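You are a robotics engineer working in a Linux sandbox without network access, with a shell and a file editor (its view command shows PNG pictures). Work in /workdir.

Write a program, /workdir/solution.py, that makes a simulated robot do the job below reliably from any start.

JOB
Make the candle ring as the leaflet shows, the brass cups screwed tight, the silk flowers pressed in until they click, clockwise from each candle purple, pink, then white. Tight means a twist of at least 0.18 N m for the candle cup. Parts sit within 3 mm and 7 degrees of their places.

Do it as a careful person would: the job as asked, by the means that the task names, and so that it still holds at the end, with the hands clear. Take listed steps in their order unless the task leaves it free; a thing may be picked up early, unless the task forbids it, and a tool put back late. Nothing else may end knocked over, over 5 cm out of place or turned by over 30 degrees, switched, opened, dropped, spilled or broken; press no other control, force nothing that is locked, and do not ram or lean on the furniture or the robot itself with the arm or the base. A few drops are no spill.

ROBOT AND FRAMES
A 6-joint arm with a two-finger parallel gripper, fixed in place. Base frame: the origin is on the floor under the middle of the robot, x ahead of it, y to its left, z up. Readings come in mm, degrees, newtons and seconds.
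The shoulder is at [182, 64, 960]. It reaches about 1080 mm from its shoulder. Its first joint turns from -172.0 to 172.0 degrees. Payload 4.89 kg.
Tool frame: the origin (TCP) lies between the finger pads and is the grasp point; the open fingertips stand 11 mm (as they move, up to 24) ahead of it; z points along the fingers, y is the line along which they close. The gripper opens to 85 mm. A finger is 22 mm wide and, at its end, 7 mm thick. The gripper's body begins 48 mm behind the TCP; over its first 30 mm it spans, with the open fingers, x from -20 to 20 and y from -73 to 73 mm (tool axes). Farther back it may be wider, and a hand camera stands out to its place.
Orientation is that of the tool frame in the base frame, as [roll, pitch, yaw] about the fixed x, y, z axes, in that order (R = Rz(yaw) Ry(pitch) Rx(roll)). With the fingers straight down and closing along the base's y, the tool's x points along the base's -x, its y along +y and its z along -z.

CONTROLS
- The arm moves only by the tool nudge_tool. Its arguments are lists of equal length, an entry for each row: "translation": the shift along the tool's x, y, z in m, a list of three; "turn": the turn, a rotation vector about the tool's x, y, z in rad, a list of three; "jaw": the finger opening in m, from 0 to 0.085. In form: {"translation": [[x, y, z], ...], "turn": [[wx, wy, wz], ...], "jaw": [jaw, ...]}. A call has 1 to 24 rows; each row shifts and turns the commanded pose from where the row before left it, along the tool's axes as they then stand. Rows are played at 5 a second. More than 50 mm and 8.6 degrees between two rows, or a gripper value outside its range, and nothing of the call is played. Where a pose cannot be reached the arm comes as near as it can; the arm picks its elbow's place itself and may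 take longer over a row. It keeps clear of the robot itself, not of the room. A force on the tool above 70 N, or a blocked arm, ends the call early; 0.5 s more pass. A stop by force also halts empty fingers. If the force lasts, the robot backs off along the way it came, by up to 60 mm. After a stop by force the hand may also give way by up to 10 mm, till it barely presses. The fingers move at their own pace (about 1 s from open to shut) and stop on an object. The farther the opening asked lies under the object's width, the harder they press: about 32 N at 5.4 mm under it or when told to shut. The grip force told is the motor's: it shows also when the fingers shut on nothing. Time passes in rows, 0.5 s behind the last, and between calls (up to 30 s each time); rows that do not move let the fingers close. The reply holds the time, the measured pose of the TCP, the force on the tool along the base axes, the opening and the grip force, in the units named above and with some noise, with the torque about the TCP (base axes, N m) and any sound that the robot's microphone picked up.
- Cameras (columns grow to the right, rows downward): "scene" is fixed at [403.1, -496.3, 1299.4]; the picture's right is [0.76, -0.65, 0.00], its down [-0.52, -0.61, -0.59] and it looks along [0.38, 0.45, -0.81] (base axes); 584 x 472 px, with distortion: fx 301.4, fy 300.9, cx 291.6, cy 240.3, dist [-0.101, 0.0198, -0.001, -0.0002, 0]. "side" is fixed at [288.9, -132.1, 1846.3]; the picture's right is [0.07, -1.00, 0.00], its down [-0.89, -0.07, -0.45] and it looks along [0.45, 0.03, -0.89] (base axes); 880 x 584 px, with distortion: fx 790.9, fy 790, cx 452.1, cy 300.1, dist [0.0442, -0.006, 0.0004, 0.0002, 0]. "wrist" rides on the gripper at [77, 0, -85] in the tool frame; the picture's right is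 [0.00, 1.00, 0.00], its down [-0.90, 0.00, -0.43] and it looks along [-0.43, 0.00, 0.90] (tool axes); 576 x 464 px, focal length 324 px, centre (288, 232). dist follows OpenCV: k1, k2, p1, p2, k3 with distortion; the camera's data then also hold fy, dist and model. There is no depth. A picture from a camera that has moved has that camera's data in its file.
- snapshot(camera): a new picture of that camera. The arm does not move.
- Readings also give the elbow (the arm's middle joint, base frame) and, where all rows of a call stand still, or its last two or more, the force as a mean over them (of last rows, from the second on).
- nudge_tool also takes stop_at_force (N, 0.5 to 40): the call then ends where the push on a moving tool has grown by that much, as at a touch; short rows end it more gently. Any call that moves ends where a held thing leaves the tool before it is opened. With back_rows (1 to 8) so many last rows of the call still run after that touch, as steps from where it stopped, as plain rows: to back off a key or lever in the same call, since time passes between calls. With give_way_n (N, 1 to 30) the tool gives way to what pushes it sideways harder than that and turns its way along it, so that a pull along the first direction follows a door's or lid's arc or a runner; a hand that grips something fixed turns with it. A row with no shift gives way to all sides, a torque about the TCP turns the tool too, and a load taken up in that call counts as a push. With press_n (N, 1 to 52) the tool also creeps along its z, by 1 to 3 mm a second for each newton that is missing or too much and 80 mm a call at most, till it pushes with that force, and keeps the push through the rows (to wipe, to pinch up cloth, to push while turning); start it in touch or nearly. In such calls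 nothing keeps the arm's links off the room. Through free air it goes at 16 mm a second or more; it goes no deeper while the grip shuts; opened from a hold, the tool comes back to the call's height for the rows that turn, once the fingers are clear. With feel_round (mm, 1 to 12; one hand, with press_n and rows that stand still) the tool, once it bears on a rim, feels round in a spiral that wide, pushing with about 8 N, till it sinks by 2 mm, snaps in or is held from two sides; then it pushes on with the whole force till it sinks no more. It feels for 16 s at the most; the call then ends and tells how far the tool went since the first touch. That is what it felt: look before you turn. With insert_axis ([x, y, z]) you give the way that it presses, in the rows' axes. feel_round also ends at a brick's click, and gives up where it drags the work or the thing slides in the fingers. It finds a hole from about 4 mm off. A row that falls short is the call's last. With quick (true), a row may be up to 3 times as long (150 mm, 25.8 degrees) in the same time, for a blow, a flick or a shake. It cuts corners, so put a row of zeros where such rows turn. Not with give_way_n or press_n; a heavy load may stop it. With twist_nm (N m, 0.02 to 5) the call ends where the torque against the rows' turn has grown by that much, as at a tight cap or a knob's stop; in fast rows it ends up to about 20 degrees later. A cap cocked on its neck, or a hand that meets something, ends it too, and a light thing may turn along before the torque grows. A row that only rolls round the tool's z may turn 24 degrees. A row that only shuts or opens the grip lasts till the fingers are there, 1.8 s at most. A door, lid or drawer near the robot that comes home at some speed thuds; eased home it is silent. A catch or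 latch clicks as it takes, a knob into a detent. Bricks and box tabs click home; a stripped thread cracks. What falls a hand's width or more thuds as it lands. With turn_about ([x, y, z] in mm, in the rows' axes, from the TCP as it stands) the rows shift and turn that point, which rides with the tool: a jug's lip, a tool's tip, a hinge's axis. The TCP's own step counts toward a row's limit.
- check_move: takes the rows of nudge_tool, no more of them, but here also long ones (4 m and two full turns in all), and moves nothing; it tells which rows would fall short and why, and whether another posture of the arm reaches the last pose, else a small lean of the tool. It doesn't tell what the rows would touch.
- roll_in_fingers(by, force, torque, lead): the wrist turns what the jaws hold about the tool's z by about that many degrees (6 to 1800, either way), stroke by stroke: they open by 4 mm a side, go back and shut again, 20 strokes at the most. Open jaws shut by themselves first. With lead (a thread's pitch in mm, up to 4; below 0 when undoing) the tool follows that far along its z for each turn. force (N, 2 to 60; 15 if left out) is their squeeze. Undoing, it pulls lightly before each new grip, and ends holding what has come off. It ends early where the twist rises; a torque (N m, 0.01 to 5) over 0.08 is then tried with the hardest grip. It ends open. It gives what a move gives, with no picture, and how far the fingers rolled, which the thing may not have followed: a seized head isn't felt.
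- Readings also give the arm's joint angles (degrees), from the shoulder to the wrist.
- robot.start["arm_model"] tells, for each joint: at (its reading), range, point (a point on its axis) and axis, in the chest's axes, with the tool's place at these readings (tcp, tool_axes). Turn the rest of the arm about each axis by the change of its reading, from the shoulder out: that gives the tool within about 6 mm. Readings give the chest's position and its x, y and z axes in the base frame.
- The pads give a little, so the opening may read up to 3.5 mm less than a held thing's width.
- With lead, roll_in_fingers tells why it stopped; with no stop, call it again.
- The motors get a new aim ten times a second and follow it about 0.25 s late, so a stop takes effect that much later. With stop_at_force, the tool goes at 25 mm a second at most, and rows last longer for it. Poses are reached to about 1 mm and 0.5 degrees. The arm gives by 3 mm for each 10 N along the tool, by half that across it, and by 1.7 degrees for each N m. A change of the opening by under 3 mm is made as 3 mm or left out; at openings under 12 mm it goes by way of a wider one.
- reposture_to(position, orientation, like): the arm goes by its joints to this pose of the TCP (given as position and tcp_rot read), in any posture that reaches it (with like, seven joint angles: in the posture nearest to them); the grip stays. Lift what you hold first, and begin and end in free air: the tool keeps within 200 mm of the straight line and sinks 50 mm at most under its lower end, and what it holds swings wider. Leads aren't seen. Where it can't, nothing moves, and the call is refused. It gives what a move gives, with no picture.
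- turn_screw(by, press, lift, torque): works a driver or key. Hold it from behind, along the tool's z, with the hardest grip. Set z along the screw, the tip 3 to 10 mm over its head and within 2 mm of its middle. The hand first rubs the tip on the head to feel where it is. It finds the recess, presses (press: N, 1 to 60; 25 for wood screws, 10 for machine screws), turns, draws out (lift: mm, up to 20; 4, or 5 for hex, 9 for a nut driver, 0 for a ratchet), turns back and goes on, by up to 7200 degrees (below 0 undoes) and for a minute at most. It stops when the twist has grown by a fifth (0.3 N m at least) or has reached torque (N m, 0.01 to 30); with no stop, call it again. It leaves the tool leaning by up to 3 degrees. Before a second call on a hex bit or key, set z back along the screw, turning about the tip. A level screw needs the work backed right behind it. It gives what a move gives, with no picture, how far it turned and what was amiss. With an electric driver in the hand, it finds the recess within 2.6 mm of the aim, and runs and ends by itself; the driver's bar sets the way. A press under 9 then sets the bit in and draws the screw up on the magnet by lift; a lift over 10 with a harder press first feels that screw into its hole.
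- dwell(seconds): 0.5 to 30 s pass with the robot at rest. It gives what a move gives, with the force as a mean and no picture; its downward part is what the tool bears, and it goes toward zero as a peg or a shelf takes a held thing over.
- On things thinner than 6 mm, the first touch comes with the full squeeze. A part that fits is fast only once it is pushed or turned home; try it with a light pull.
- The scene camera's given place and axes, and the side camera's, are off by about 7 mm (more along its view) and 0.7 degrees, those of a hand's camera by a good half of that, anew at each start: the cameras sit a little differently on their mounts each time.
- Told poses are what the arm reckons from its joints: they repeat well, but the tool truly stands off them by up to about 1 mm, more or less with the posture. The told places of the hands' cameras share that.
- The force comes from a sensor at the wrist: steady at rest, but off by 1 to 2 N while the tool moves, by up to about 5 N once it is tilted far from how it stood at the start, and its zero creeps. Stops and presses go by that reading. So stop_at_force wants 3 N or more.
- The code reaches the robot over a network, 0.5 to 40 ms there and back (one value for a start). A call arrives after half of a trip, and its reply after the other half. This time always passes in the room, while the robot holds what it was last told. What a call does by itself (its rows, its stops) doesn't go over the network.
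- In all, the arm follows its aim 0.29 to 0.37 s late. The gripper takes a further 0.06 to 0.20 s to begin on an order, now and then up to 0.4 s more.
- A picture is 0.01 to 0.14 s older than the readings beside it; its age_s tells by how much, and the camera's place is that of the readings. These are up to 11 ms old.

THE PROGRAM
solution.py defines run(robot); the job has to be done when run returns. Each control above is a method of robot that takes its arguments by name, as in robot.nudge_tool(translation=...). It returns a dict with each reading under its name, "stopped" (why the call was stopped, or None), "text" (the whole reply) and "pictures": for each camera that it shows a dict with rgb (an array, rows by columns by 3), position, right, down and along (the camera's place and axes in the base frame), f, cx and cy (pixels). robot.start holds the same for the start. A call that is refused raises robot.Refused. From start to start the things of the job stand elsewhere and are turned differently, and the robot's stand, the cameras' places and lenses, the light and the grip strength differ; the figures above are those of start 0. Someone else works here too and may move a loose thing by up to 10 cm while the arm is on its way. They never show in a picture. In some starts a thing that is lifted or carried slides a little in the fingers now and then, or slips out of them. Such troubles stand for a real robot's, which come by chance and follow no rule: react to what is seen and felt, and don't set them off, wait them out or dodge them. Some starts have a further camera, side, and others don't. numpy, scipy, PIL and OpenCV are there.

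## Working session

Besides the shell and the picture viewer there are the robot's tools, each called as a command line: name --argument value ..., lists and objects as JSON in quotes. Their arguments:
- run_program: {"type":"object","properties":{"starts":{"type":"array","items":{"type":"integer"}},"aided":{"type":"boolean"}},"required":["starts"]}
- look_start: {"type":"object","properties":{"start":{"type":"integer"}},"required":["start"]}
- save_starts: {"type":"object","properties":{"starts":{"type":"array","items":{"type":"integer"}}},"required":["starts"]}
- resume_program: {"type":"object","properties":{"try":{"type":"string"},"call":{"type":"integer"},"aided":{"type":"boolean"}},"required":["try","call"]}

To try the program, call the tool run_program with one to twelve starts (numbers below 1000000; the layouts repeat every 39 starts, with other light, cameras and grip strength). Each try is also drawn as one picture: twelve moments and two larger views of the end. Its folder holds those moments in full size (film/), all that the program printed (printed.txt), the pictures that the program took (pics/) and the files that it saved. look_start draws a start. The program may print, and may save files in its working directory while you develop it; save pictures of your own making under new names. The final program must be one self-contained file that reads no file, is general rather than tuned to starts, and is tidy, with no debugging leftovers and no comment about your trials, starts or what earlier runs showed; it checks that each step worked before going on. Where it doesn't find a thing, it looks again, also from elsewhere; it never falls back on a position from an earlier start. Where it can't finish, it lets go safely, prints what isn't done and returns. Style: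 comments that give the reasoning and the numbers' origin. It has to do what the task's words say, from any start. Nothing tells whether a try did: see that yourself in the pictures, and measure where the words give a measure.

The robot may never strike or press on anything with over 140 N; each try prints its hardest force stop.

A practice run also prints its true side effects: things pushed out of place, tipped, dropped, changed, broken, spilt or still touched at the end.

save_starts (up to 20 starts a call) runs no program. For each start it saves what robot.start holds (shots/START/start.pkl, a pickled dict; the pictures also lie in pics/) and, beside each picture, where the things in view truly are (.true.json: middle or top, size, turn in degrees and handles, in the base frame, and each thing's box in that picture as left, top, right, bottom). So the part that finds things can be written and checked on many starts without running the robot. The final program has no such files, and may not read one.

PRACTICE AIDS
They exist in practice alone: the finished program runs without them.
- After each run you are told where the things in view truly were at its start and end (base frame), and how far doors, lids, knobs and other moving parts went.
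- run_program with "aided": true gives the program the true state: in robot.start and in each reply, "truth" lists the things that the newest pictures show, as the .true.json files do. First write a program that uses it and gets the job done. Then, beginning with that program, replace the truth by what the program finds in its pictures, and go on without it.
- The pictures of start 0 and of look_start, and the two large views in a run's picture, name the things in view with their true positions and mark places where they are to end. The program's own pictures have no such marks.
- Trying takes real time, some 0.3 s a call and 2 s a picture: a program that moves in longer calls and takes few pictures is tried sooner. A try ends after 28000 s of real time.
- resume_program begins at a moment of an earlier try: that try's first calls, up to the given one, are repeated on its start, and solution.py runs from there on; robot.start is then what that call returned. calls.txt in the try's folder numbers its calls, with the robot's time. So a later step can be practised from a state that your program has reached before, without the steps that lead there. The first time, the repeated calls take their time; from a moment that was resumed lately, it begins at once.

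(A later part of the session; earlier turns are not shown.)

```bash
cd /workdir && cat src/d_see.py
```

```text
# ---------------------------------------------------------------- pictures

def ramp(value, zero, one):
    return np.clip((value - zero) / (one - zero), 0, 1)


def blur(image, sigma):
    return cv2.GaussianBlur(image, (0, 0), sigma)


def disc(radius):
    return cv2.getStructuringElement(cv2.MORPH_ELLIPSE, (2 * radius + 1, 2 * radius + 1))


def fill_hull(canvas, points, value):
    """Fill the convex hull of picture points, to an eighth of a pixel."""
    fixed = np.clip(points * 8, -3e4, 3e4).round().astype(np.int32)
    cv2.fillConvexPoly(canvas, cv2.convexHull(fixed), value, cv2.LINE_8, 3)


class Camera:
    """The wrist camera's lens, its mount in the tool frame, and its white balance."""

    def __init__(self, picture, p, axes):
        self.focal = np.array([picture["f"], picture.get("fy") or picture["f"]])
        self.centre = np.array([picture["cx"], picture["cy"]], float)
        self.place = axes.T @ (np.array(picture["position"]) - p)
        told = np.column_stack([picture["right"], picture["down"], picture["along"]])
        self.frame = Rotation.from_matrix(axes.T @ told).as_matrix()
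        self.grey = np.ones(3)

    def balance(self, pixels):
        """Take the middle colour of some pixels for grey."""
        grey = np.median(np.reshape(pixels, (-1, 3)), 0) + 0.5
        self.grey = grey / grey[1]

    @property
    def sight(self):
        """The line, in the tool frame, through the middle of what the fingers leave free."""
        return self.frame @ unit([0, -0.13, 1])


class View:
    """A wrist picture with the tool's pose, and how likely each pixel shows each material."""

    def __init__(self, camera, rgb, p, axes, opening):
        self.camera, self.rgb, self.p, self.axes, self.opening = camera, rgb, p, axes, opening
        self.shape = rgb.shape[:2]

    @property
    def eye(self):
        return self.p + self.axes @ self.camera.place

    def project(self, points):
        local = (points - self.eye) @ (self.axes @ self.camera.frame)
        return self.camera.centre + self.camera.focal * local[..., :2] / np.maximum(local[..., 2:], 5)

    def ray(self, pixels):
        flat = (np.asarray(pixels, float) - self.camera.centre) / self.camera.focal
        local = np.concatenate([flat, np.ones_like(flat[..., :1])], -1)
        return unit(local @ (self.axes @ self.camera.frame).T)

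    def on_level(self, pixels, z):
        ray = self.ray(pixels)
        return self.eye + ray * (z - self.eye[2]) / np.minimum(ray[..., 2:], -0.05)

    def sample(self, image, points):
        """An image's values at a grid of points in space; zero outside the picture."""
        pixels = self.project(points).astype(np.float32)
        return cv2.remap(image, pixels[..., 0], pixels[..., 1], cv2.INTER_LINEAR)

    def shows(self, spot, radius):
        return self.sample(self.clear, level_grid(spot, radius, radius)).min() > 0.9

    def shows_part(self, part):
        """Whether a part's main colour lies all along where its axis should be."""
        material, piece = PIECES[part.kind][-1]
        points = part.at(np.linspace(piece[0][0] + 8, part.length - 5, 12))[None]
        return self.sample(self.maps[material], points).mean() > 0.6

    def without(self, parts):
        """This picture with some known parts blanked out."""
        if not parts:
            return self
        view = copy(self)
        view.clear = self.clear.copy()
        for part in parts:
            for _, points in shells(part.kind, 2.5):
                fill_hull(view.clear, self.project(part.spots(points)), 0.0)
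        view.maps = {name: image * view.clear for name, image in self.maps.items()}
        return view

    @cached_property
    def clear(self):
        """One where the gripper does not hide the scene."""
        half, tip = self.opening / 2, tip_reach(self.opening)
        finger = [(11.8, half - 0.5, half + 8, tip + 1), (12, half - 0.5, half + 14, tip - 20),
                  (14, half - 0.5, half + 20, tip - 38)]
        links = [(15, half - 0.5, half + 20, tip - 32), (20, half - 1, half + 27, tip - 50),
                 (20, half - 6, 66, -58)]
        clear = np.ones(self.shape, np.float32)
        for side in (1, -1):
            for body in (finger, links):
                corners = [(sx * x, side * y, z) for x, *ys, z in body for y in ys for sx in (1, -1)]
                fill_hull(clear, self.project(self.p + np.array(corners) @ self.axes.T), 0.0)
        return clear

    @cached_property
    def maps(self):
        """Likelihoods from two log colour ratios, which exposure and shade hardly change.

        With the bench as grey, (red, yellow) measure about: moss (-0.23, 0.69), a collar's
        leaves (-0.17, 0.47), its hub and the stems (-0.22, 0.3), brass (0.25, 1.0), wood
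        (0.19, 0.39), wax (0.04, 0.12), pink (0.45, 0.07), purple (0.5, -0.12), white
        petals (0, 0.05 to 0.14); texture tells these from wax.
        """
        r, g, b = np.moveaxis(np.log(blur(self.rgb / self.camera.grey, 0.8) + 6), -1, 0)
        red, yellow = r - g, (r + g) / 2 - b
        hue = np.degrees(np.arctan2(yellow, red))
        strength = np.hypot(red, yellow)
        # Petals show both ridges and creases, which a shadow or an edge does not.
        light = (r + g) / 2
        ridges, creases = (blur(cv2.morphologyEx(light, kind, disc(4)), 2.5)
                           for kind in (cv2.MORPH_TOPHAT, cv2.MORPH_BLACKHAT))
        rough = np.minimum(ridges, creases)
        olive = ramp(blur(yellow - red, 1.2), 0.022, 0.045) * ramp(red, 0.11, 0.07) * ramp(red, -0.13, -0.05)
        green, bluish = ramp(red, -0.05, -0.13), ramp(hue, 114, 119)
        moss = (1 - bluish) * ramp(yellow, 0.55, 0.63)
        # Pink and purple part at a hue of about 0; in deep shade both look warmer.
        rosy = ramp(hue - np.interp(r, (3.0, 4.0, 4.8), (8, 0, -4)), -2, 2)
        # Wax is the brightest thing here, and loses its tint where it is overexposed.
        glare = ramp(blur(self.rgb.max(-1), 0.8).astype(float), 243, 250)
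        maps = {
            "green": green,
            "stem": green * (1 - moss),
            "hub": green * bluish,
            "leaf": green * (1 - bluish - moss),
            "brass": ramp(yellow, 0.48, 0.64) * ramp(red, 0.0, 0.08) * ramp(hue + 25 * yellow, 66, 74),
            "wood": ramp(strength, 0.24, 0.34) * ramp(strength, 0.66, 0.54)
                    * ramp(np.abs(hue - 64), 14, 8),
            "wax": np.maximum(ramp(yellow, 0.05, 0.09) * ramp(np.abs(hue - 72), 30, 18), glare)
                   * ramp(yellow, 0.3, 0.2),
            # Dark petals lose their outermost pixel to the bright bench.
            "pink": cv2.dilate(ramp(red, 0.11, 0.19) * ramp(hue, 52, 44) * rosy, disc(1)),
            "purple": cv2.dilate(ramp(red, 0.12, 0.24) * (1 - rosy), disc(1)),
            "white": cv2.morphologyEx(ramp(rough, 0.008, 0.018) * olive, cv2.MORPH_OPEN, disc(2)),
        }
        return {name: (image * self.clear).astype(np.float32) for name, image in maps.items()}


def level_grid(centre, half, step):
    """A level square grid of points about a centre; rows run along x, columns along y."""
    half = np.broadcast_to(half, 2)
    x, y = (np.arange(-h, h + step / 2, step) for h in half)
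    return centre + np.stack(np.broadcast_arrays(x[:, None], y[None, :], 0.0), -1)


def hollowness(view, grid, radius):
    """How much darker than its surround a round spot is, at each point of a level grid."""
    cells = radius / norm(grid[0, 1] - grid[0, 0])
    light = view.sample(view.rgb[..., 1].astype(np.float32), grid)
    around = blur(light, cells)
    in_sight = blur(view.sample(view.clear, grid), cells) > 0.97
    return (around - blur(light, cells / 2)) / (around + 3) * in_sight


def dark_dot(view, guess, within, radius=3.3):
    """The middle of a dark round hole in a level face near a guess, or None."""
    grid = level_grid(guess, within + 3 * radius, 0.25)
    depth = hollowness(view, grid, radius)
    peak = np.unravel_index(np.argmax(np.where(norm(grid - guess) < within, depth, -np.inf)),
                            depth.shape)
    round_it = depth[peak[0] - 2:peak[0] + 3, peak[1] - 2:peak[1] + 3]
    if depth[peak] < 0.1 or round_it.max() > depth[peak] or round_it.min() <= 0:
        return None
    return grid[peak]


def triangulate(eyes, rays):
    """The point nearest to some lines of sight."""
    across = np.eye(3) - rays[:, :, None] * rays[:, None, :]
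    return np.linalg.solve(across.sum(0), np.einsum("nij,nj->i", across, eyes))


# -------------------------------------------------------------------- ring

def spot_ring(view):
    """The ring's middle on the bench, roughly, from its outline's size; None if not seen whole."""
    green = cv2.morphologyEx((view.maps["green"] > 0.4).astype(np.uint8), cv2.MORPH_CLOSE, disc(1))
    green = cv2.morphologyEx(green, cv2.MORPH_OPEN, disc(4))
    outlines, family = cv2.findContours(green, cv2.RETR_CCOMP, cv2.CHAIN_APPROX_NONE)
    holes = [k for k in range(len(outlines)) if family[0, k, 3] >= 0]
    if not holes:
        return None
    hole = max(holes, key=lambda k: cv2.contourArea(outlines[k]))
    # Lay both edges on a level 1 m under the camera; the known size then gives the true one.
    inner, outer = (view.on_level(outlines[k][:, 0], view.eye[2] - 1000)
                    for k in (hole, family[0, hole, 3]))
    middle = inner.mean(0)
    inner, outer = (np.median(norm(edge - middle)) for edge in (inner, outer))
    if not 0.28 < inner / outer < 0.58 or outer < 170:
        return None
    return view.eye + (middle - view.eye) * (RING_RADIUS + RING_HALF_WIDTH) / outer - 12 * UP


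class Ring:
    """The ring's pose, and what has been fitted to its twelve places, counted clockwise."""

    DOT = SOCKET_TOP - 0.5    # the height at which a socket's hole looks darkest

    def __init__(self, centre):
        self.centre, self.yaw = np.array(centre, float), 0.0
        self.fitted = {place: [] for place in range(12)}

    def place(self, number, height=0.0):
        return self.centre + RING_RADIUS * heading(self.yaw - 30.0 * number) + height * UP

    def open_sockets(self):
        return [k for k in range(12) if k % 4 and not self.fitted[k]]

    def seated(self, kind, number):
        return Part(kind, self.place(number, SEAT[kind]))

    def parts(self):
        return [self.seated(kind, k) for k, kinds in self.fitted.items() for kind in kinds]

    def shows(self, kind, spot):
        """Whether a fitted part of a kind is what shows at a spot."""
        own = [k for k, kinds in self.fitted.items() if kind in kinds]
        reach = 45.0 if kind == "candle" else 24.0
        return any(norm((spot - self.place(k))[:2]) < reach for k in own)

    def landmarks(self):
        """The cup or flower at each place that has one."""
        return {k: self.seated(kind, k) for k, kinds in self.fitted.items() for kind in kinds
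                if kind == "cup" or kind in FLOWERS}

    def find(self, view):
        """Coarse pose from one picture: the band gives the middle, what stands on it the turn."""
        landmarks = self.landmarks()
        colours = {"green", "brass"} | {part.colour for part in landmarks.values()}
        grid = level_grid(self.centre + 12 * UP, 330, 2.0)
        seen = view.sample(view.clear, grid)
        covered = view.sample(np.max([view.maps[name] for name in colours], 0), grid) - 0.5 * seen
        out = norm(level_grid(np.zeros(3), 180, 2.0)) - RING_RADIUS
        band = np.where(np.abs(out) < RING_HALF_WIDTH, 1.0, -1.0 * (out < RING_HALF_WIDTH + 14))
        match = cv2.filter2D(covered, -1, band.astype(np.float32), borderType=cv2.BORDER_CONSTANT)
        peak = np.unravel_index(match.argmax(), match.shape)
        if match[peak] < 0.12 * np.abs(band).sum():
            raise Trouble("the ring is not in sight")
        self.centre[:2] = grid[peak][:2]

        # Then try all turns, and shifts of up to 16 mm, for the right look of all twelve places.
        def evidence(place):
            if place in landmarks:
                part = landmarks[place]
                grid = level_grid(np.r_[self.centre[:2], part.middle[2]], 140, 1.0)
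                shown = blur(view.sample(view.maps[part.colour], grid), 9.0)
                return shown * (2 if part.kind == "cup" else 1)
            if place % 4:
                dots = hollowness(view, level_grid(self.centre + self.DOT * UP, 140, 1.0), 3.3)
                return blur(cv2.dilate(np.clip(dots, 0, 0.25), disc(1)), 1.0) * 4
            grid = level_grid(self.centre + (STUD_TOP - 5) * UP, 140, 1.0)
            return 2 * blur(view.sample(view.maps["brass"], grid), 3.0)

        yaws = self.yaw + np.arange(-60, 60, 0.5)
        votes = np.zeros((len(yaws), 33, 33))
        for place in range(12):
            image = evidence(place)
            corners = (RING_RADIUS * heading(yaws - 30 * place)[:, :2] + 124).round().astype(int)
            votes += [image[i:i + 33, j:j + 33] for i, j in corners]
        best = np.unravel_index(votes.argmax(), votes.shape)
        if votes[best] < 1.5:
            raise Trouble("the ring's studs are not in sight")
        self.yaw = yaws[best[0]]
        self.centre[:2] += np.array(best[1:]) - 16.0

    def follow(self, view, *screens):
        """Find the ring anew, in case it has been moved."""
        before = self.centre.copy(), self.yaw
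        try:
            self.find(view)
            if not self.track(view, *screens):
                raise Trouble("the ring's places are not in sight")
        except Trouble:
            self.centre, self.yaw = before
            raise

    def dots(self, view, within):
        found = {k: dark_dot(view, self.place(k, self.DOT), within) for k in self.open_sockets()}
        return {k: dot for k, dot in found.items() if dot is not None}

    def in_view(self, view, number, height, screens):
        """Whether a picture looks down on a place, past the fingers, its neighbours and other screens."""
        point = self.place(number, height)
        others = [part for part in self.parts() if part.kind != "collar"
                  and norm((part.foot - point)[:2]) > 1]
        beam = np.linspace(point, view.eye, 40)[:, None]
        return view.shows(point, 8) and angle_between(view.eye - point, UP) < 74 and not any(
            np.any(norm(beam - balls[:, :3]) < balls[:, 3])
            for balls in (part.balls() for part in others + list(screens)))

    def shift_onto(self, marks, eye):
        """Move the pose onto measured places, each (spot, its error); those that then agree.

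        A picture tells nothing along its lines of sight, so there the old pose counts:
        between two looks the ring creeps by a millimetre or two.
        """
        before = np.r_[self.centre[:2], self.yaw]

        def misses(pose):
            self.centre[:2], self.yaw = pose[:2], pose[2]
            off = [np.cross(np.r_[(self.place(k) - spot)[:2], 0], unit(spot - eye)) / error
                   for k, (spot, error) in marks.items()]
            return np.r_[np.ravel(off), (pose - before) / [2.0, 2.0, 1.0]]

        off = misses(least_squares(misses, before, loss="soft_l1").x)
        return [k for k, miss in zip(marks, off[:-3].reshape(-1, 3)) if norm(miss) < 3]

    def track(self, view, *screens):
        """Trim the pose by the holes, cups and flowers in a picture; false if they are not there."""
        expected = [k for k in self.open_sockets() if self.in_view(view, k, self.DOT, screens)]
        marks = {k: (dot, 0.4) for k, dot in self.dots(view, 5.0).items() if k in expected}
        for k, part in self.landmarks().items() if len(marks) < 4 else ():
            if self.in_view(view, k, part.middle[2] - self.centre[2], screens):
                expected.append(k)
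                model = Silhouette(part.kind, [view], self.centre[2] + SOCKET_TOP)
                found = model.climb(lambda x: part.moved([*x, 0]), (0, 0), (2, 2), 3)[1]
                if model.match(found)[0] > 0.3 and norm(found.foot - part.foot) < 8:
                    marks[k] = (found.middle, 0.6 if part.kind == "cup" else 1.5)
        before = self.centre.copy(), self.yaw
        if len(self.shift_onto(marks, view.eye)) >= 0.45 * len(expected):
            return True
        self.centre, self.yaw = before
        return False


def calibrate(camera, ring, views):
    """Fit the camera's mount and the ring's pose to the socket holes seen from all sides."""
    place, frame = camera.place, camera.frame

    def pixels_off(x):
        camera.place = place + x[:3]
        camera.frame = frame @ Rotation.from_rotvec(x[3:6], degrees=True).as_matrix()
        ring.centre[:2], ring.yaw = x[6:8], x[8]
        return np.array([view.project(ring.place(k, ring.DOT)) - pixel for view, k, pixel in sightings])

    def misses(x):
        # Holes are read to 0.3 px, and a far miss counts little, for it is no hole.
        # The mount is told to some 4 mm and 0.4 degrees.
        off = np.ravel(pixels_off(x)) / 0.3
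        return np.r_[off / (1 + (off / 3) ** 2) ** 0.25, x[:3] / 4, x[3:6] / 0.4]

    # With the told mount each picture puts the ring elsewhere. After a first fit they
    # agree, and the holes are read again where they are then expected.
    x = None
    for within in (5.5, 5.5, 3.0):
        sightings = []
        for view in views:
            if x is None:
                ring.find(view)
            sightings += [(view, k, view.project(dot)) for k, dot in ring.dots(view, within).items()]
        if len(sightings) < 5 * len(views):
            break
        x = least_squares(misses, np.r_[np.zeros(6), ring.centre[:2], ring.yaw] if x is None else x).x
        good = np.sum(norm(pixels_off(x)) < 1.5)
    else:
        if good >= 6 * len(views):
            return
    camera.place, camera.frame = place, frame
    raise Trouble("the camera's pictures of the ring do not agree")
```

```bash
cd /workdir && cat src/e_find.py
```

```text
# ------------------------------------------------------------ finding parts

class Model:
    """Scores poses of one kind of part against some pictures."""

    def score(self, part):
        raise NotImplementedError

    def climb(self, pose, start, steps, halvings=4, cost=lambda x: 0.0):
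        """Pattern search over the numbers that `pose` turns into a part; (score, part)."""
        x, steps = np.array(start, float), np.diag(np.array(steps, float))
        best = self.score(pose(x)) - cost(x)
        for _ in range(halvings):
            for _ in range(12):
                before = best
                for step in steps:
                    for trial in (x + step, x - step):
                        score = self.score(pose(trial)) - cost(trial)
                        if score > best:
                            x, best = trial, score
                            break
                if best == before:
                    break
            steps = steps / 2
        return best, pose(x)

    def loosen(self, part, halvings=4):
        """The best pose near a given one, whatever holds it up; (score, part)."""
        return self.climb(lambda x: part.moved(x[:3], x[3:]), np.zeros(5), (3, 3, 3, 8, 8), halvings)


class Silhouette(Model):
    """Scores poses of one kind of part by how its drawn outline matches some pictures.

    A pixel inside the outline counts for the pose if it shows the piece's material and
    against it if not. The same material in a band just outside counts against it too,
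    so that nothing fits into a larger thing of its colour.
    """

    BAND = 3.0
    STEM_WEIGHT = 3.0    # a stem is small but tells which way its flower points

    def __init__(self, kind, views, hidden_below=-np.inf):
        self.kind, self.views, self.hidden_below = kind, views, hidden_below
        materials = list(dict.fromkeys(material for material, _ in PIECES[kind]))
        weights = [self.STEM_WEIGHT, 1.0] if kind in FLOWERS else [1.0]
        # Things that may stand in front of the part count little against it.
        screens = {"wax", *FLOWERS, *["wood"] * (kind == "cup")} - set(materials)
        if kind in ("white", "candle"):
            screens -= {"white", "wax"}    # the two are too alike to screen each other
        # Layer 0 is empty; each material then has one layer for its band and one for its inside.
        self.layers, self.open = [], []
        for view in views:
            unscreened = view.clear - 0.7 * np.max([view.maps[name] for name in screens], 0)
            self.open.append(np.max([unscreened] + [view.maps[name] for name in materials], 0))
            layers = [0 * view.clear]
            for material, weight in zip(materials, weights):
                shown = view.maps[material]
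                layers += [-weight * shown, weight * (2 * shown - self.open[-1])]
            self.layers.append(layers)
        self.worth = np.r_[0, np.ravel([(0, weight) for weight in weights])]
        self.shapes = [(2 * materials.index(material) + 1 + (grow == 0), points)
                       for grow in (self.BAND, 0.0) for material, points in shells(kind, grow)]
        self.points = np.vstack([points for _, points in self.shapes])
        self.cuts = np.cumsum([len(points) for _, points in self.shapes])[:-1]

    def draw(self, part, view):
        """The layers' numbers in a window of the picture, and that window."""
        points = part.spots(self.points)
        points[:, 2] = np.maximum(points[:, 2], self.hidden_below)
        pixels = view.project(points)
        low = np.clip(np.floor(pixels.min(0)), 0, view.shape[::-1]).astype(int)
        high = np.clip(np.ceil(pixels.max(0)) + 1, 0, view.shape[::-1]).astype(int)
        canvas = np.zeros(np.maximum(high - low, 0)[::-1], np.uint8)
        if canvas.size:
            shapes = list(zip([layer for layer, _ in self.shapes], np.split(pixels - low, self.cuts)))
            count = len(shapes) // 2
            nearest_last = 1 if (view.eye - part.middle) @ part.axis > 0 else -1
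            for layer, hull in shapes[:count] + shapes[count:][::nearest_last]:
                fill_hull(canvas, hull, layer)
        return canvas, np.s_[low[1]:high[1], low[0]:high[0]]

    def score(self, part):
        total = 0.0
        for view, layers in zip(self.views, self.layers):
            canvas, window = self.draw(part, view)
            for layer in range(1, len(layers) if canvas.size else 0):
                total += layers[layer][window][canvas == layer].sum()
        return total

    def swivel(self, part):
        """The best pose of a flower with its head near this one's, wherever its stem points."""
        height = np.mean([h for h, _ in PIECES[self.kind][-1][1]])
        head = part.at(height)
        axes = [tilted(tilt, yaw) for tilt in range(10, 180, 20)
                for yaw in np.arange(0, 360, 20 / np.sin(np.radians(tilt)))]
        poses = sorted((Part(self.kind, head - height * axis, axis) for axis in axes), key=self.score)
        return max((self.loosen(pose, 3) for pose in [part] + poses[-3:]), key=lambda fit: fit[0])[1]

    def match(self, part):
        """The score as a share of the best possible, for each picture."""
        shares = []
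        for view, layers, unscreened in zip(self.views, self.layers, self.open):
            canvas, window = self.draw(part, view)
            got = sum(layers[layer][window][canvas == layer].sum() for layer in range(len(layers)))
            worth = self.worth[canvas]
            shares.append(got / max((worth * unscreened[window]).sum(), 0.4 * worth.sum(), 30))
        return np.array(shares)


class Rosette(Model):
    """Scores poses of a collar, on any ground and either way up.

    Its leaves are irregular, so no outline is drawn. They lie in a shallow dish round
    the hub, and all pictures have to agree on which points of that dish are leaf.
    """

    CIRCLE = heading(np.arange(0, 360, 4))

    def __init__(self, views):
        self.views = views
        self.images = [np.dstack([view.maps["leaf"], view.maps["hub"], view.clear,
                                  np.log(view.rgb[..., 1] + np.float32(6))]) for view in views]
        radii = np.arange(14, 36, 1.5)[:, None, None]
        self.dish = radii * self.CIRCLE + np.interp(radii, (14, 20, 26), (4.5, 5.7, 6.7)) * UP
        # Two circles inside the hole in the hub's face, and three on the face itself.
        self.face = np.array([1.0, 2.2, 5.0, 7.5, 10.0])[:, None, None] * self.CIRCLE

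    def facing(self, part):
        return unit([view.eye - part.middle for view in self.views]) @ part.axis

    def match(self, part):
        """For each picture, how well the leaves and the hub match, from 0 to about 1."""
        samples = [view.sample(image, part.spots(np.vstack([self.face + part.length * top * UP, self.dish])))
                   for view, image, top in zip(self.views, self.images, self.facing(part) > 0)]
        leaf, hub, clear, light = np.moveaxis(samples, -1, 0)
        hole = ramp(light[:, 2].mean(1) - light[:, :2].mean((1, 2)), 0, 0.8)
        leaf, clear = leaf[:, 5:], clear[:, 5:]
        agreed = (leaf * clear).sum(0) / np.maximum(clear.sum(0), 0.01)
        # Leaves cover some 60 % of the dish.
        leaves = ((leaf - 1.2 * np.abs(leaf - agreed)) * clear).mean((1, 2))
        leaves /= 0.6 * np.maximum(clear.mean((1, 2)), 0.5)
        hub = hub[:, 2:5].mean((1, 2)) * (0.6 + 0.4 * hole)
        return (np.minimum(leaves, 1) + hub) / 2

    def score(self, part):
        # Seen edge-on, any green streak would match.
        return np.mean(self.match(part) * ramp(np.abs(self.facing(part)), 0.1, 0.55))

    def rise(self, part):
        """How far the leaves rise from hub to tips: 2 mm, or -2 upside down.

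        Each band of the dish lies at the height where its edges agree best in all pictures.
        """
        reds = [blur(np.log(view.rgb[..., 0] + np.float32(6)), 0.6) for view in self.views]
        edges = [red - blur(red, 2.5) for red in reds]
        heights = np.arange(0, 12, 0.25)

        def level(radii):
            band = radii[:, None, None] * self.CIRCLE
            return heights[np.argmin([
                np.std([view.sample(image, part.spots(band + height * UP))
                        for view, image in zip(self.views, edges)], 0).mean() for height in heights])]

        return level(np.arange(24, 36, 0.5)) - level(np.arange(13, 18, 0.5))

    def gap(self, part):
        """The direction from the hub to a gap between the six leaves."""
        leaf = sum(view.sample(view.maps["leaf"], part.spots(self.dish[4:13])).sum(0) for view in self.views)
        wave = leaf @ np.exp(6j * np.radians(bearing(self.CIRCLE)))
        return part.spots(heading(np.angle(wave, deg=True) / 6 + 30)) - part.foot


class Bench:
    """What stands on the bench: the loose parts, their wooden holders and the leaflet."""

    def __init__(self, ring):
        self.ring = ring
        self.parts, self.holders, self.leaflet = [], [], None
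        self.duds = []    # spots where a closer look did not bear out a find
        # Points known to lie over the bench.
        self.extent = (ring.centre + 155 * heading(np.arange(0, 360, 30)))[:, :2]

    @property
    def level(self):
        return self.ring.centre[2]

    def floor(self, spot):
        """The height of what a part at a spot rests on, and whether that is a holder."""
        for centre, yaw, half, top in self.holders:
            if np.all(np.abs((spot - centre) @ turn(UP, yaw))[:2] < half - 6):
                return top, True
        on_moss = abs(norm((spot - self.ring.centre)[:2]) - RING_RADIUS) < RING_HALF_WIDTH - 10
        return self.level + MOSS_TOP * on_moss, False

    def bears(self, collar):
        """Whether a collar lies flat on the bare bench; only there is its tilt known exactly."""
        return collar.axis[2] > 0.999 and collar.lowest() < self.level + 1

    def obstacles(self, without=None):
        """The shapes to keep clear of, one loose part left out."""
        shapes, ring = Obstacles(self.level), self.ring
        shapes.front = self.extent[:, 0].min()
        # Felt with a fingertip: the moss, and the leaves that slope off it on both sides.
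        shapes.posts += [(*ring.centre[:2], half, self.level + top, RING_RADIUS - 2)
                         for half, top in ((45, MOSS_TOP + 2.5), (52, 15))]
        shapes.posts += [(*ring.place(k)[:2], 8, self.level + STUD_TOP, 0) for k in range(12)]
        for part in self.parts + ring.parts():
            if part is not without:
                shapes.posts += part.posts()
        shapes.blocks += self.holders
        if self.leaflet is not None:
            shapes.solids.append(self.leaflet)
        # What lies beyond the work is not mapped: keep low things and walls at bay there.
        for way in (heading(0), heading(90), heading(-90)):
            end = (self.extent @ way[:2]).max()
            shapes.solids.append(np.array([np.r_[-way, -end - 130], np.r_[UP, self.level + 200]]))
            shapes.solids.append(np.array([np.r_[-way, -end - (220 if way[0] > 0.5 else 330)]]))
        return shapes

    def stations(self, obstacles, near, count=4):
        """Roomy spots on the bench, well inside the area where things were seen to stand."""
        grid = level_grid(self.ring.centre, (300, 620), 15).reshape(-1, 3)
        outline = cv2.convexHull(self.extent.astype(np.float32))
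        inside = np.array([cv2.pointPolygonTest(outline, (x, y), True) for x, y, _ in grid])
        free = np.minimum(obstacles.gaps(grid, 0), inside + 25)
        out = norm(grid[:, :2])
        merit = (np.minimum(free, 85) - 0.25 * np.maximum(np.abs(out - 690) - 110, 0)
                 - 0.02 * norm(grid - near))
        # The ring's middle has to stay bare: held parts are measured against it.
        merit[(free < 40) | (norm(grid - self.ring.centre) < RING_RADIUS)] = -np.inf
        spots = []
        while len(spots) < count and np.isfinite(merit.max()):
            spots.append(grid[merit.argmax()])
            merit[norm(grid - spots[-1]) < 70] = -np.inf
        return spots

    def loose_only(self, kind, views):
        """Pictures without the fitted parts of a kind, which could pass for a loose one nearby."""
        return [view.without([part for part in self.ring.parts() if part.kind == kind]) for view in views]

    def fit(self, kind, spot, views, halvings=4):
        """The resting pose near a spot that best matches the pictures; (matches, part)."""
        views = self.loose_only(kind, views)
        if kind == "collar":
            return self.fit_collar(spot, views, halvings)
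        floor, in_holder = self.floor(spot)
        model = Silhouette(kind, views, floor)
        blank = Part(kind, spot)
        sunk = SUNK.get(kind, 0.0) * in_holder

        def standing(x):
            return Part(kind, [x[0], x[1], floor - sunk])

        def leaning(x):
            return blank.resting([x[0], x[1], floor], tilted(x[3] if len(x) > 3 else tilt, x[2]))

        fits = [model.climb(standing, spot[:2], (4, 4), halvings)]
        if kind == "candle" and in_holder:    # a dropped one may stand beside the holes
            score, part = model.climb(lambda x: Part(kind, [*x, floor]), spot[:2], (4, 4), halvings)
            fits.append((score - 0.1 * abs(score), part))
        for tilt in REST_TILTS[kind]:
            starts = [np.r_[spot[:2], yaw] for yaw in range(0, 360 if tilt < 180 else 1, 20)]
            starts.sort(key=lambda x: -model.score(leaning(x)))
            # A cup's two ends look alike until it is well centred, so try it both ways round.
            for start in [starts[0]] + [starts[0] + [0, 0, 180]] * (kind == "cup" and tilt < 180):
                if kind in FLOWERS:
                    score, part = model.climb(leaning, np.r_[start, tilt], (4, 4, 12, 10), halvings)
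                else:
                    score, part = model.climb(leaning, start, (4, 4, 12), halvings)
                if kind not in FLOWERS or part.tilt > 40:
                    # Seen from its head, a lying flower is much like a standing one.
                    fits.append((score - (0.07 if kind in FLOWERS else 0.02) * abs(score), part))
        score, part = max(fits, key=lambda fit: fit[0])
        if halvings > 2 and (part.tilt > 0 or model.match(part).min() < 0.35):
            # It may lean on something; close pictures from two sides can tell.
            free_score, free = model.loosen(part, halvings)
            if kind in FLOWERS:
                free_score, free = Silhouette(kind, views).loosen(model.swivel(free), halvings)
            if free_score > score + 0.15 * abs(score):
                part = free
        return model.match(part), part

    def fit_collar(self, spot, views, halvings):
        """Like `fit`. A collar that has been dropped may lean on things or lie upside down."""
        model, blank = Rosette(views), Part("collar", spot)
        score, part = model.climb(lambda x: Part("collar", [*x, self.floor(np.r_[x, 0])[0]]),
                                  spot[:2], (4, 4), halvings + 1)
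        fits = [model.loosen(part, halvings)]
        if fits[0][0] < 0.6:
            tilts = (30, 65) if halvings > 2 else (30,)
            axes = [UP] + [tilted(tilt, yaw) for tilt in tilts for yaw in range(0, 360, 60)]
            fits += [model.loosen(blank.resting([*spot[:2], self.level + height], axis), 2)
                     for axis in axes for height in (0, MOSS_TOP)]
        free_score, free = model.loosen(max(fits, key=lambda fit: fit[0])[1], halvings)
        if free_score > score + 0.06:
            part = free
        if part.axis[2] < 0:
            part = part.flipped()
        if halvings > 2 and model.rise(part) < 0:
            part = part.flipped()
            part.gap = model.gap(part)
        return model.match(part), part

    def recentre(self, part, views):
        """A part shifted over its support to match the pictures; (matches, part)."""
        views = self.loose_only(part.kind, views)
        model = (Rosette(views) if part.kind == "collar" else
                 Silhouette(part.kind, views, self.floor(part.middle)[0]))
        part = model.climb(lambda x: part.moved([*x, 0]), (0, 0), (2, 2))[1]
        return model.match(part), part

    def in_sight(self, views, grid):
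        """For each picture, where on a grid the fingers and the leaflet leave the view free."""
        sights = [view.sample(view.clear, grid) for view in views]
        if self.leaflet is not None:
            front, sides = self.leaflet[0], self.leaflet[1:]
            behind = grid @ front[:3] - front[3]
            for view, sight in zip(views, sights):
                ahead = view.eye @ front[:3] - front[3]
                cross = view.eye + (grid - view.eye) * (ahead / (ahead - np.minimum(behind, 0)))[..., None]
                sight *= (behind > 0) | ((cross @ sides[:, :3].T - sides[:, 3]).max(-1) > -8)
        return sights

    def spots(self, kind, views, centre, half):
        """Where patches of a kind's colour and size show in all pictures, the clearest first."""
        step = 2.5
        material, views = PIECES[kind][-1][0], self.loose_only(kind, views)
        found = []
        for heights, radius in PATCHES[kind]:
            shown = []
            for height in heights:
                grid = level_grid(np.r_[centre[:2], self.level + height], half, step)
                sights = self.in_sight(views, grid)
                maps = [view.sample(view.maps[material], grid) for view in views]
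                shown.append(sum(a * b for a, b in zip(maps, sights)) / (sum(sights) + 0.2))
            shown = np.min(shown, 0).astype(np.float32)
            patch = blur(shown, 0.6 * radius / step) - blur(shown, 1.5 * radius / step)
            peaks = (patch == cv2.dilate(patch, disc(int(24 / step)))) & (patch > 0.1)
            found += zip(patch[peaks], grid[peaks])
        spots = []
        for _, spot in sorted(found, key=lambda pair: -pair[0]):
            if all(norm((spot - other)[:2]) > 20 for other in spots):
                spots.append(spot)
        return spots

    def best_views(self, views, spot, count=3):
        """The nearest pictures that show the surroundings of a spot."""
        grid = level_grid(spot, 25, 12.5)
        clear = [view for view, sight in zip(views, self.in_sight(views, grid)) if sight.mean() > 0.9]
        return sorted(clear, key=lambda view: norm(view.eye - spot))[:count]

    def find_holders(self, views):
        step = 2.5
        self.holders = []
        for top, areas in ((BOARD_TOP, (2.5e4, 7e4)), (STAND_TOP, (6e3, 2e4))):
            grid = level_grid(self.ring.centre + [60, 0, top], (340, 700), step)
            wood, bare = 0.0, 0.0
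            for view, sight in zip(views, self.in_sight(views, grid)):
                covered = sum(view.maps[name] for name in ("wax",) + FLOWERS)
                wood = wood + view.sample(view.maps["wood"], grid) * sight
                bare = bare + view.sample(np.clip(1 - covered - view.maps["wood"], 0, 1), grid) * sight
            mask = cv2.morphologyEx((wood > 2 * bare + 0.3).astype(np.uint8), cv2.MORPH_OPEN, disc(2))
            mask = cv2.morphologyEx(mask, cv2.MORPH_CLOSE, disc(3))
            for outline in cv2.findContours(mask, cv2.RETR_EXTERNAL, cv2.CHAIN_APPROX_NONE)[0]:
                points = grid[outline[:, 0, 1], outline[:, 0, 0], :2].astype(np.float32)
                centre, size, yaw = cv2.minAreaRect(points)
                if areas[0] < size[0] * size[1] < areas[1]:
                    self.holders.append((np.r_[centre, 0], yaw, np.array(size) / 2 + 1,
                                         self.level + top))

    def find_leaflet(self, views):
        """Triangulate print that several pictures show, and box in the sheet that it lies on."""
        sift = cv2.SIFT_create(contrastThreshold=0.02)
        marks = [sift.detectAndCompute(cv2.cvtColor(view.rgb, cv2.COLOR_RGB2GRAY),
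                                       (view.clear > 0).astype(np.uint8)) for view in views]
        points = []
        for i, j in combinations(range(len(views)), 2):
            eyes = np.array([views[i].eye, views[j].eye])
            if not 60 < norm(eyes[0] - eyes[1]) < 330 or not (marks[i][0] and marks[j][0]):
                continue
            for pair in cv2.BFMatcher(crossCheck=True).match(marks[i][1], marks[j][1]):
                rays = np.array([views[i].ray(marks[i][0][pair.queryIdx].pt),
                                 views[j].ray(marks[j][0][pair.trainIdx].pt)])
                if angle_between(*rays) > 8:
                    point = triangulate(eyes, rays)
                    if angle_between(point - eyes, rays).max() < 0.2:
                        points.append(point)
        points = np.reshape(points, (-1, 3))
        offset = points - self.ring.centre
        points = points[(offset[:, 0] > 100) & (offset[:, 2] > 15) & (norm(offset) < 700)]
        if len(points) < 25:
            return
        trios = points[np.random.default_rng(0).integers(len(points), size=(600, 3))]
        normals = unit(np.cross(trios[:, 1] - trios[:, 0], trios[:, 2] - trios[:, 0]))
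        near = np.abs(np.einsum("nk,nmk->nm", normals, points - trios[:, :1])) < 3
        upright = (np.abs(normals[:, 2]) < 0.8) & (norm(normals) > 0.5)
        sheet = points[near[np.argmax(near.sum(1) * upright)]]
        if len(sheet) < 25:
            return
        middle = sheet.mean(0)
        normal = np.linalg.svd(sheet - middle, full_matrices=False)[2][2]
        normal *= np.sign((views[0].eye - middle) @ normal)
        along = unit(np.cross(UP, normal))
        sheet = sheet[np.abs((sheet - middle) @ along) < 230]
        # The print stops some 20 mm short of the sheet's edges.
        self.leaflet = np.array([np.r_[normal, normal @ middle + 2]] + [
            np.r_[way, (sheet @ way).max() + 24] for way in (along, -along, UP)])

    def may_lie_at(self, kind, spot):
        """False for spots in or behind the leaflet, and at fitted parts of the same kind."""
        if self.leaflet is not None and np.max(self.leaflet[:, :3] @ spot - self.leaflet[:, 3]) < 8:
            return False
        return not self.ring.shows(kind, spot)

    def survey(self, views, missing):
        """Find the holders and as many loose parts as are still missing; true if all were found."""
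        self.find_holders(views)
        found = []
        for kind, count in missing.items():
            # Beyond this the arm does not reach.
            spots = self.spots(kind, views, self.ring.centre + [30, 0, 0], (310, 660)) if count else []
            for spot in [spot for spot in spots if self.may_lie_at(kind, spot)][:count + 4]:
                chosen = self.best_views(views, spot)
                if chosen:
                    matches, part = self.fit(kind, spot, chosen, halvings=2)
                    doubts = sum(norm(part.middle - dud) < 25 for dud in self.duds)
                    match = np.sort(matches)[-2:].mean()    # something may hide it in one picture
                    if match > 0.6 * SURE[kind] and self.may_lie_at(kind, part.middle):
                        found.append((match - 0.15 * doubts, part))
        self.parts, wanted, sure = [], dict(missing), True
        for match, part in sorted(found, key=lambda pair: -pair[0]):
            if wanted[part.kind] and all(norm(part.middle - other.middle) > 24 for other in self.parts):
                self.parts.append(part)
                wanted[part.kind] -= 1
                sure &= match > SURE[part.kind]
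        corners = [centre + turn(UP, yaw) @ [sx * half[0], sy * half[1], 0]
                   for centre, yaw, half, _ in self.holders for sx in (1, -1) for sy in (1, -1)]
        self.extent = np.vstack([self.extent] + [spot[:2] for spot in corners]
                                + [part.middle[:2] for part in self.parts])
        return sure and not any(wanted.values()) and len(self.holders) >= 2 and self.leaflet is not None
```

```bash
cd /workdir; cat /tmp/r3.py 2>/dev/null; cat tools/env.py; cat src/dev2.py; ls runs | tail -20; ls runs/031_start90 | head -20
```

```text
exec(open('tools/env.py').read())
from types import SimpleNamespace
import time
arm=Arm(SimpleNamespace(start=pickle.load(open('shots/12/start.pkl','rb')))); pl=Planner(arm); K=arm.kinematics
ims=[]
for n,foot,yaw in ((31,[669.3,241.6,753.4],53),(47,[668.8,242,753.4],50)):
    v=dump('031_start90',n); b=v.bench; old=min([p for p in b.parts if p.kind=='cup'],key=lambda p:norm(p.foot-foot))
    part=Part('cup',foot,heading(yaw)); o=b.obstacles(old)
    print('holders',[(h[0].round(),round(h[1]),h[2].round(),h[3]) for h in b.holders],v.ring.centre)
    for tight in (False,True):
        r=[(pl.stance(g.part,part,g.opening,o).room,np.degrees(np.arctan2(-g.part.axis[0],-g.part.axis[2])),g.width,g.part.foot.round()) for g in side_grasps('cup',tight)]
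        print(n,tight,[(round(a,1),round(s),w) for a,s,w,f in sorted(r,key=lambda x:-x[0])[:8]])
    ims.append(v.rgb*1.2)
show(ims,2)
import sys,os; sys.path.insert(0,'/workdir/tools')
from data import *
exec(compile(''.join(open(f'/workdir/src/{n}.py').read() for n in ('a_core','b_arm','c_plan','d_see','e_find')),'all','exec'))
def camera_of(d):
    v=d['views'][0]; c=Camera(v['cam'],v['p'],v['axes']); c.place=d['place']; return c
def views_of(d,c,*tags): return [View(c,v['rgb'],v['p'],v['axes'],v['width']) for v in d['views'] if v['tag'] in tags or not tags]
def view_pkl(f,c=None):
    p=pickle.load(open(f,'rb')); c=c or Camera(p,p['tcp'],p['R']); return View(c,p['rgb'],p['tcp'],p['R'],p['width'])
COL=dict(green=(0,200,0),brass=(255,220,0),wood=(130,80,30),wax=(0,200,255),pink=(255,90,150),purple=(130,0,220),white=(255,255,255))
def classes(v):
    im=sum(v.maps[k][...,None]*np.array(c) for k,c in COL.items()); im[v.clear==0]=v.rgb[v.clear==0]*1.5+[40,0,0]
    return im

NAME=dict(collar='collar',cup='cup',candle='dinner',pink='rose',purple='chrys')
def setup(d):
    c=camera_of(d); T=[t for t in d['truth'] if 'ring' in t['name']][0]; r=Ring(np.array(T['centre'],float)-[0,0,21])
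    v=views_of(d,c,'ring')[0]; g=np.mean([v.sample(v.rgb.astype(np.float32),level_grid(r.centre,25,2)).mean((0,1)) for v in views_of(d,c,'ring')],0); c.grey=g/g[1]
    calibrate(c,r,views_of(d,c,'ring')); return c,r

def dump(run,n):
    """View of a dev2 dump; .d = the dict, .ring, .bench, .held"""
    d=pickle.load(open(f'/workdir/runs/{run}/v{n:03d}.pkl','rb'))
    c=Camera.__new__(Camera); c.focal=np.array([324.5,324.5]); c.centre=np.array([288.,232.]); 
    if 'focal' in d: c.focal,c.centre=d['focal'],d['centre']
    c.place,c.frame,c.grey=d['place'],d['frame'],d['grey']
    v=View(c,cv2.imdecode(d['png'],1),d['p'],d['axes'],d['width']); v.d=d; v.n=n
    v.held=None if d['held'] is None else Part(*d['held'])
    v.ring=v.bench=None
    if d['ring'] is not None:
        v.ring=Ring(d['ring'][0]); v.ring.yaw=d['ring'][1]; v.ring.fitted=d['ring'][2]
    if d['bench'] is not None:
        b=v.bench=Bench(v.ring); b.parts=[Part(*p) for p in d['bench'][0]]; b.holders,b.leaflet,b.extent=d['bench'][1:4]
    return v
def crop(v,part,size=300,im=None,draw=True,half=None):
    """zoomed crop round a part with its outline"""
    im=(v.rgb if im is None else im).clip(0,255).astype(np.uint8)
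    c=v.project(part.at(part.length/2)); r=half or max(part.length,60)*0.75*v.camera.focal[0]/max((part.middle-v.eye)@(v.axes@v.camera.frame)[:,2],20)
    s=size/2/r; M=np.array([[s,0,size/2-s*c[0]],[0,s,size/2-s*c[1]]])
    out=cv2.warpAffine(im,M,(size,size),flags=cv2.INTER_CUBIC)
    if draw:
        circle=heading(np.arange(0,360,10)); F=np.array([*square_to(part.axis),part.axis])
        for m,piece in PIECES[part.kind]:
            pts=np.vstack([r_*circle+h*UP for h,r_ in piece])@F+part.foot
            px=v.project(pts)@M[:,:2].T+M[:,2]
            cv2.polylines(out,[cv2.convexHull((px*8).round().astype(np.int32))],True,(0,255,255),1,cv2.LINE_AA,3)
    cv2.putText(out,str(getattr(v,'n','')),(3,14),0,0.5,(255,0,0),1)
    return out

def ccrop(v,part,size=300,half=55,im=None):
    """crop with a collar's dish and hub drawn"""
    im=(v.rgb*1.3 if im is None else im).clip(0,255).astype(np.uint8)
    c=v.project(part.middle); r=half*v.camera.focal[0]/max((part.middle-v.eye)@(v.axes@v.camera.frame)[:,2],20)
    s=size/2/r; M=np.array([[s,0,size/2-s*c[0]],[0,s,size/2-s*c[1]]])
    out=cv2.warpAffine(im,M,(size,size),flags=cv2.INTER_CUBIC)
    circle=heading(np.arange(0,360,10)); F=np.array([*square_to(part.axis),part.axis])
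    for h,r_,col in ((12,11,(255,0,0)),(0,11,(0,100,255)),(6.7,37,(0,255,255))):
        px=v.project((r_*circle+h*UP)@F+part.foot)@M[:,:2].T+M[:,2]
        cv2.polylines(out,[(px*8).round().astype(np.int32)],True,col,1,cv2.LINE_AA,3)
    cv2.putText(out,str(getattr(v,'n','')),(3,14),0,0.5,(255,0,0),1)
    return out
def show(ims,w=4):
    ims=list(ims)
    while len(ims)%w: ims.append(0*ims[0])
    cv2.imwrite('/workdir/v/a.png',np.vstack([np.hstack(ims[i:i+w]) for i in range(0,len(ims),w)])[...,::-1])
np.set_printoptions(precision=2,suppress=True,linewidth=200)


# ======================================================== development only
import pickle, builtins, time as _t, traceback
_log=open('log.txt','w'); _J=[]
def print(*a,**k):
    if a and isinstance(a[0],str) and a[0].startswith(('Looking','Stopped','Not fitted','The candle')): builtins.print(*a)
    builtins.print(('%6.1f'%_J[0].arm.reply['clock']) if _J else '',*a,file=_log,**k); _log.flush()
np.set_printoptions(precision=1,suppress=True,linewidth=200)
def _f(x):
    if isinstance(x,Part): return '<%s %s t%.1f y%.0f>'%(x.kind,x.foot,x.tilt,bearing(x.axis))
    if isinstance(x,Grasp): return '<G sl%.0f w%.0f>'%(np.degrees(np.arctan2(-x.part.axis[0],-x.part.axis[2])),x.width)
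    if isinstance(x,Stance): return '<S %.1f %s z%s>'%(x.room,x.p,x.axes[:,2])
    if isinstance(x,View): return 'V%s'%getattr(x,'n','')
    if isinstance(x,(tuple,list,set)): return '('+' '.join(_f(y) for y in list(x)[:6])+')'
    if isinstance(x,np.ndarray): return np.array2string(x,precision=2) if x.size<7 else '[..]'
    if isinstance(x,(float,np.floating)): return '%.2f'%x
    return str(x) if isinstance(x,(str,int,bool,np.bool_,type(None))) else ''
def _trace(cls,name,extra=None,when=None):
    old=getattr(cls,name)
    def new(self,*a,**k):
        t=_t.process_time()
        try: r=old(self,*a,**k)
        except Trouble as e:
            print(' !',name,_f(a),e); raise
        if when is None or when(self,*a,**k): print(name,_f(a),'->',_f(r),extra(self) if extra else '','[%.1fs]'%(_t.process_time()-t) if _t.process_time()-t>1.5 else '')
        return r
    setattr(cls,name,new)
_STD={'clock','position','tcp_rot','ft_force','moment','width','grip_force','joint angles','elbow',"joints allow a turn about the tool's z of",'chest position','chest axes','truth','pictures','mean force'}
def _arm(a): return '%s F%s M%s w%.1f %s'%(a.p,a.reply['ft_force'],a.reply['moment'],a.width,[l[:260].split('; the commanded')[0] for l in a.reply['text'].split('\n') if l.split(':')[0] not in _STD])
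_look=Job.look; _n=[0]
def _look2(self):
    v=_look(self); _n[0]+=1; v.n=_n[0]; c=self.camera
    pickle.dump(dict(png=cv2.imencode('.png',v.rgb)[1],p=v.p,axes=v.axes,width=v.opening,place=c.place,frame=c.frame,grey=c.grey,
        held=None if self.held is None else (self.held.kind,self.held.foot,self.held.axis),plumb=self.plumb,by=[f.name for f in traceback.extract_stack()[-6:-1]],todo=self.todo[:1],
        ring=None if self.ring is None else (self.ring.centre.copy(),self.ring.yaw,{k:list(x) for k,x in self.ring.fitted.items()}),
        bench=None if self.bench is None else ([(p.kind,p.foot,p.axis) for p in self.bench.parts],self.bench.holders,self.bench.leaflet,self.bench.extent)),open('v%03d.pkl'%v.n,'wb'))
    return v
Job.look=_look2
_init=Job.__init__
def _init2(self,robot): _init(self,robot); _J.append(self)
Job.__init__=_init2
for n in ('fit_part','put_down','feel_length','insert','screw_tight','recover','hover'): _trace(Job,n)
_trace(Job,'pick',lambda j:'w%.1f held %s'%(j.arm.width,_f(j.held)))
_trace(Job,'gauge',lambda j:'V%d held %s ax %s'%(_n[0],j.held.foot,j.held.axis*57.3))
_trace(Job,'set_up',lambda j:'ring %s %.2f mount %s'%(j.ring.centre,j.ring.yaw,j.camera.place))
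_fit=Bench.fit
def _fit2(self,*a,**k):
    m,p=_fit(self,*a,**k); p.m=m.mean(); return m,p
Bench.fit=_fit2
_trace(Bench,'survey',lambda b:'V%d '%_n[0]+' '.join('%.2f%s'%(p.m,_f(p)) for p in sorted(b.parts,key=lambda p:p.kind))+' holders %s leaflet %s'%([(h[0][:2].round().tolist(),(2*h[2]).round().tolist()) for h in b.holders],b.leaflet is not None),when=lambda b,*a:b is _J[0].bench)
_trace(Job,'gauge_collar',lambda j:'V%d held %s'%(_n[0],j.held.foot)); _trace(Rosette,'rise'); _trace(Job,'inspect',lambda j:'V%d'%_n[0])
_trace(Job,'in_place',lambda j:'V%d'%_n[0])
_trace(Bench,'fit',when=lambda b,*a,**k:'halvings' not in k); _trace(Bench,'recentre')
_trace(Ring,'track',lambda r:'%s %.2f'%(r.centre[:2],r.yaw)); _trace(Ring,'follow'); _trace(Planner,'regrasp')
_trace(Arm,'touch',_arm,when=lambda a,*x:a.reply['stopped'] or a.load is not None); _trace(Arm,'feel_for_hole',_arm); _trace(Arm,'unload',_arm)
_take=Arm.take
def _take2(self,reply):
    r=_take(self,reply)
    if _J and ('rolled' in reply['text'] or 'heard' in reply['text'] or (reply['stopped'] and 'as much as was asked' not in reply['stopped'])): print('   reply',_arm(self))
    return r
Arm.take=_take2
_play2=Arm.play
def _play2b(self,points,frames,**o):
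    q0=self.q.copy(); r=_play2(self,points,frames,**o)
    if not r['stopped'] and not o and norm(self.p-points[-1])>10:
        print('SHORT from q',q0,'to q',self.q,'wanted',self.kinematics.joints(np.array(points[-1]),np.array(frames[-1])),points[-1],'rows',len(points),_arm(self),r['text'][-600:].replace('\n',' | '))
        if globals().get('SHORTSTOP'): raise SystemExit
    return r
Arm.play=_play2b
029_start1031
029_start1032
030_start1033
030_start1034
030_start1035
030_start1036
030_start1037
030_start1038
031_start81
031_start82
031_start83
031_start84
031_start85
031_start86
031_start87
031_start88
031_start89
031_start90
031_start91
031_start92
calls.txt
film.png
log.txt
printed.txt
solution.py
v001.pkl
v002.pkl
v003.pkl
v004.pkl
v005.pkl
v006.pkl
v007.pkl
v008.pkl
v009.pkl
v010.pkl
v011.pkl
v012.pkl
v013.pkl
v014.pkl
v015.pkl
```

```bash
cd /workdir && cat runs/031_start90/printed.txt | head -30; cat tools/f.sh tools/lg.sh tools/sum.sh tools/ends.py; grep -n "room" runs/031_start90/log.txt | head
```

```text
Looking again: no room to take the cup.
The candle ring is complete.
#!/bin/bash
# f.sh RUN T0 T1 : the main events
grep -E "DROPPED|inspect|regrasp|Looking|pick|put_down|insert|recentre| fit \(|gauge|feel_length" runs/$1/log.txt | awk -v a=$2 -v b=$3 '$1+0>=a && $1+0<=b' | sed -E 's/inspect \(<[^>]*>\)/inspect/; s/regrasp \(.*\]\) \)/regrasp/; s/pick \(<[^>]*>/pick/; s/put_down \(<[^>]*>\)/put/; s/recentre \(<[^>]*>/rec/; s/-> None//; s/ held.*//; s/fit \(([a-z]+) \[[^]]*\]/fit/' | grep -v -E "inspect ->|! (fit_part|pick|put|inspect)" | tr -s ' '| cut -c1-${4:-150} 
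#!/bin/bash
# lg.sh RUN T0 T1 : log lines between two times, compacted
awk -v a=$2 -v b=$3 '$1+0>=a && $1+0<=b' /workdir/runs/$1/log.txt | grep -v -E "^ *[0-9.]+ (unload|Looking)" | sed -E 's/ M\[[^]]*\]//; s/stopped in row ([0-9]+): the force on the tool changed by as much as was asked/S\1/; s/-> None//; s/the tool went since the first touch/went/; s/holders.*//; s/; the commanded pose is now the measured one//' | tr -s ' ' | cut -c1-${4:-230}
#!/bin/bash
# sum.sh RUNPREFIX : anomalies per start
for d in /workdir/runs/$1_start*; do echo "== $(basename $d)"; grep -E "Looking|Stopped|Not fitted|press_home|insert.*False|feel_length|rolled.*stopped|thud|crack|screw_tight.*False" $d/log.txt | grep -v -E "unload|  ! " | sed -E 's/ -> None//; s/reply.*w[0-9.]+ //; s/, .strokes.*/]/; s/fingers rolled/r/; s/Looking again: //; s/; the commanded pose is now the measured one//; s/a move was cut short: stopped in row [0-9]+: //' | cut -c1-110 | tr -s ' ' | tr '\n' ';'; echo; done
# ends.py RUNPREFIX : last picture of each try that shows the whole ring, and counts of snaps / torque stops
import sys,glob,re
exec(open('/workdir/tools/env.py').read())
ims=[]
for d in sorted(glob.glob(f'/workdir/runs/{sys.argv[1]}_start*'),key=lambda s:int(s.split('start')[1])):
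    run=d.split('/')[-1]; N=len(glob.glob(d+'/v*.pkl')); log=open(d+'/log.txt').read()
    print(run,'snaps',len(re.findall(r'reply.*heard: snap',log)),'tight',len(re.findall(r'reply.*rose to the torque',log)),end=' | ')
    v=dump(run,N); c=v.project(v.ring.centre+30*UP)
    im=(v.rgb*1.2).clip(0,255).astype(np.uint8); cv2.putText(im,run,(5,20),0,.7,(255,0,0),2); ims.append(cv2.resize(im,None,fx=.8,fy=.8))
show(ims,4)
54: 253.9  ! regrasp (<cup [669.3 241.6 753.4] t90.0 y53> <cup [813.4  47.  773.4] t0.0 y0> ([623.41 268.37 739.4 ] [623.41 343.37 739.4 ] [ 638.41 -421.63  739.4 ] [653.41 448.37 739.4 ]) ) no room to take the cup
55: 253.9  ! fit_part (cup 0) no room to take the cup
56: 253.9 Looking again: no room to take the cup.
```

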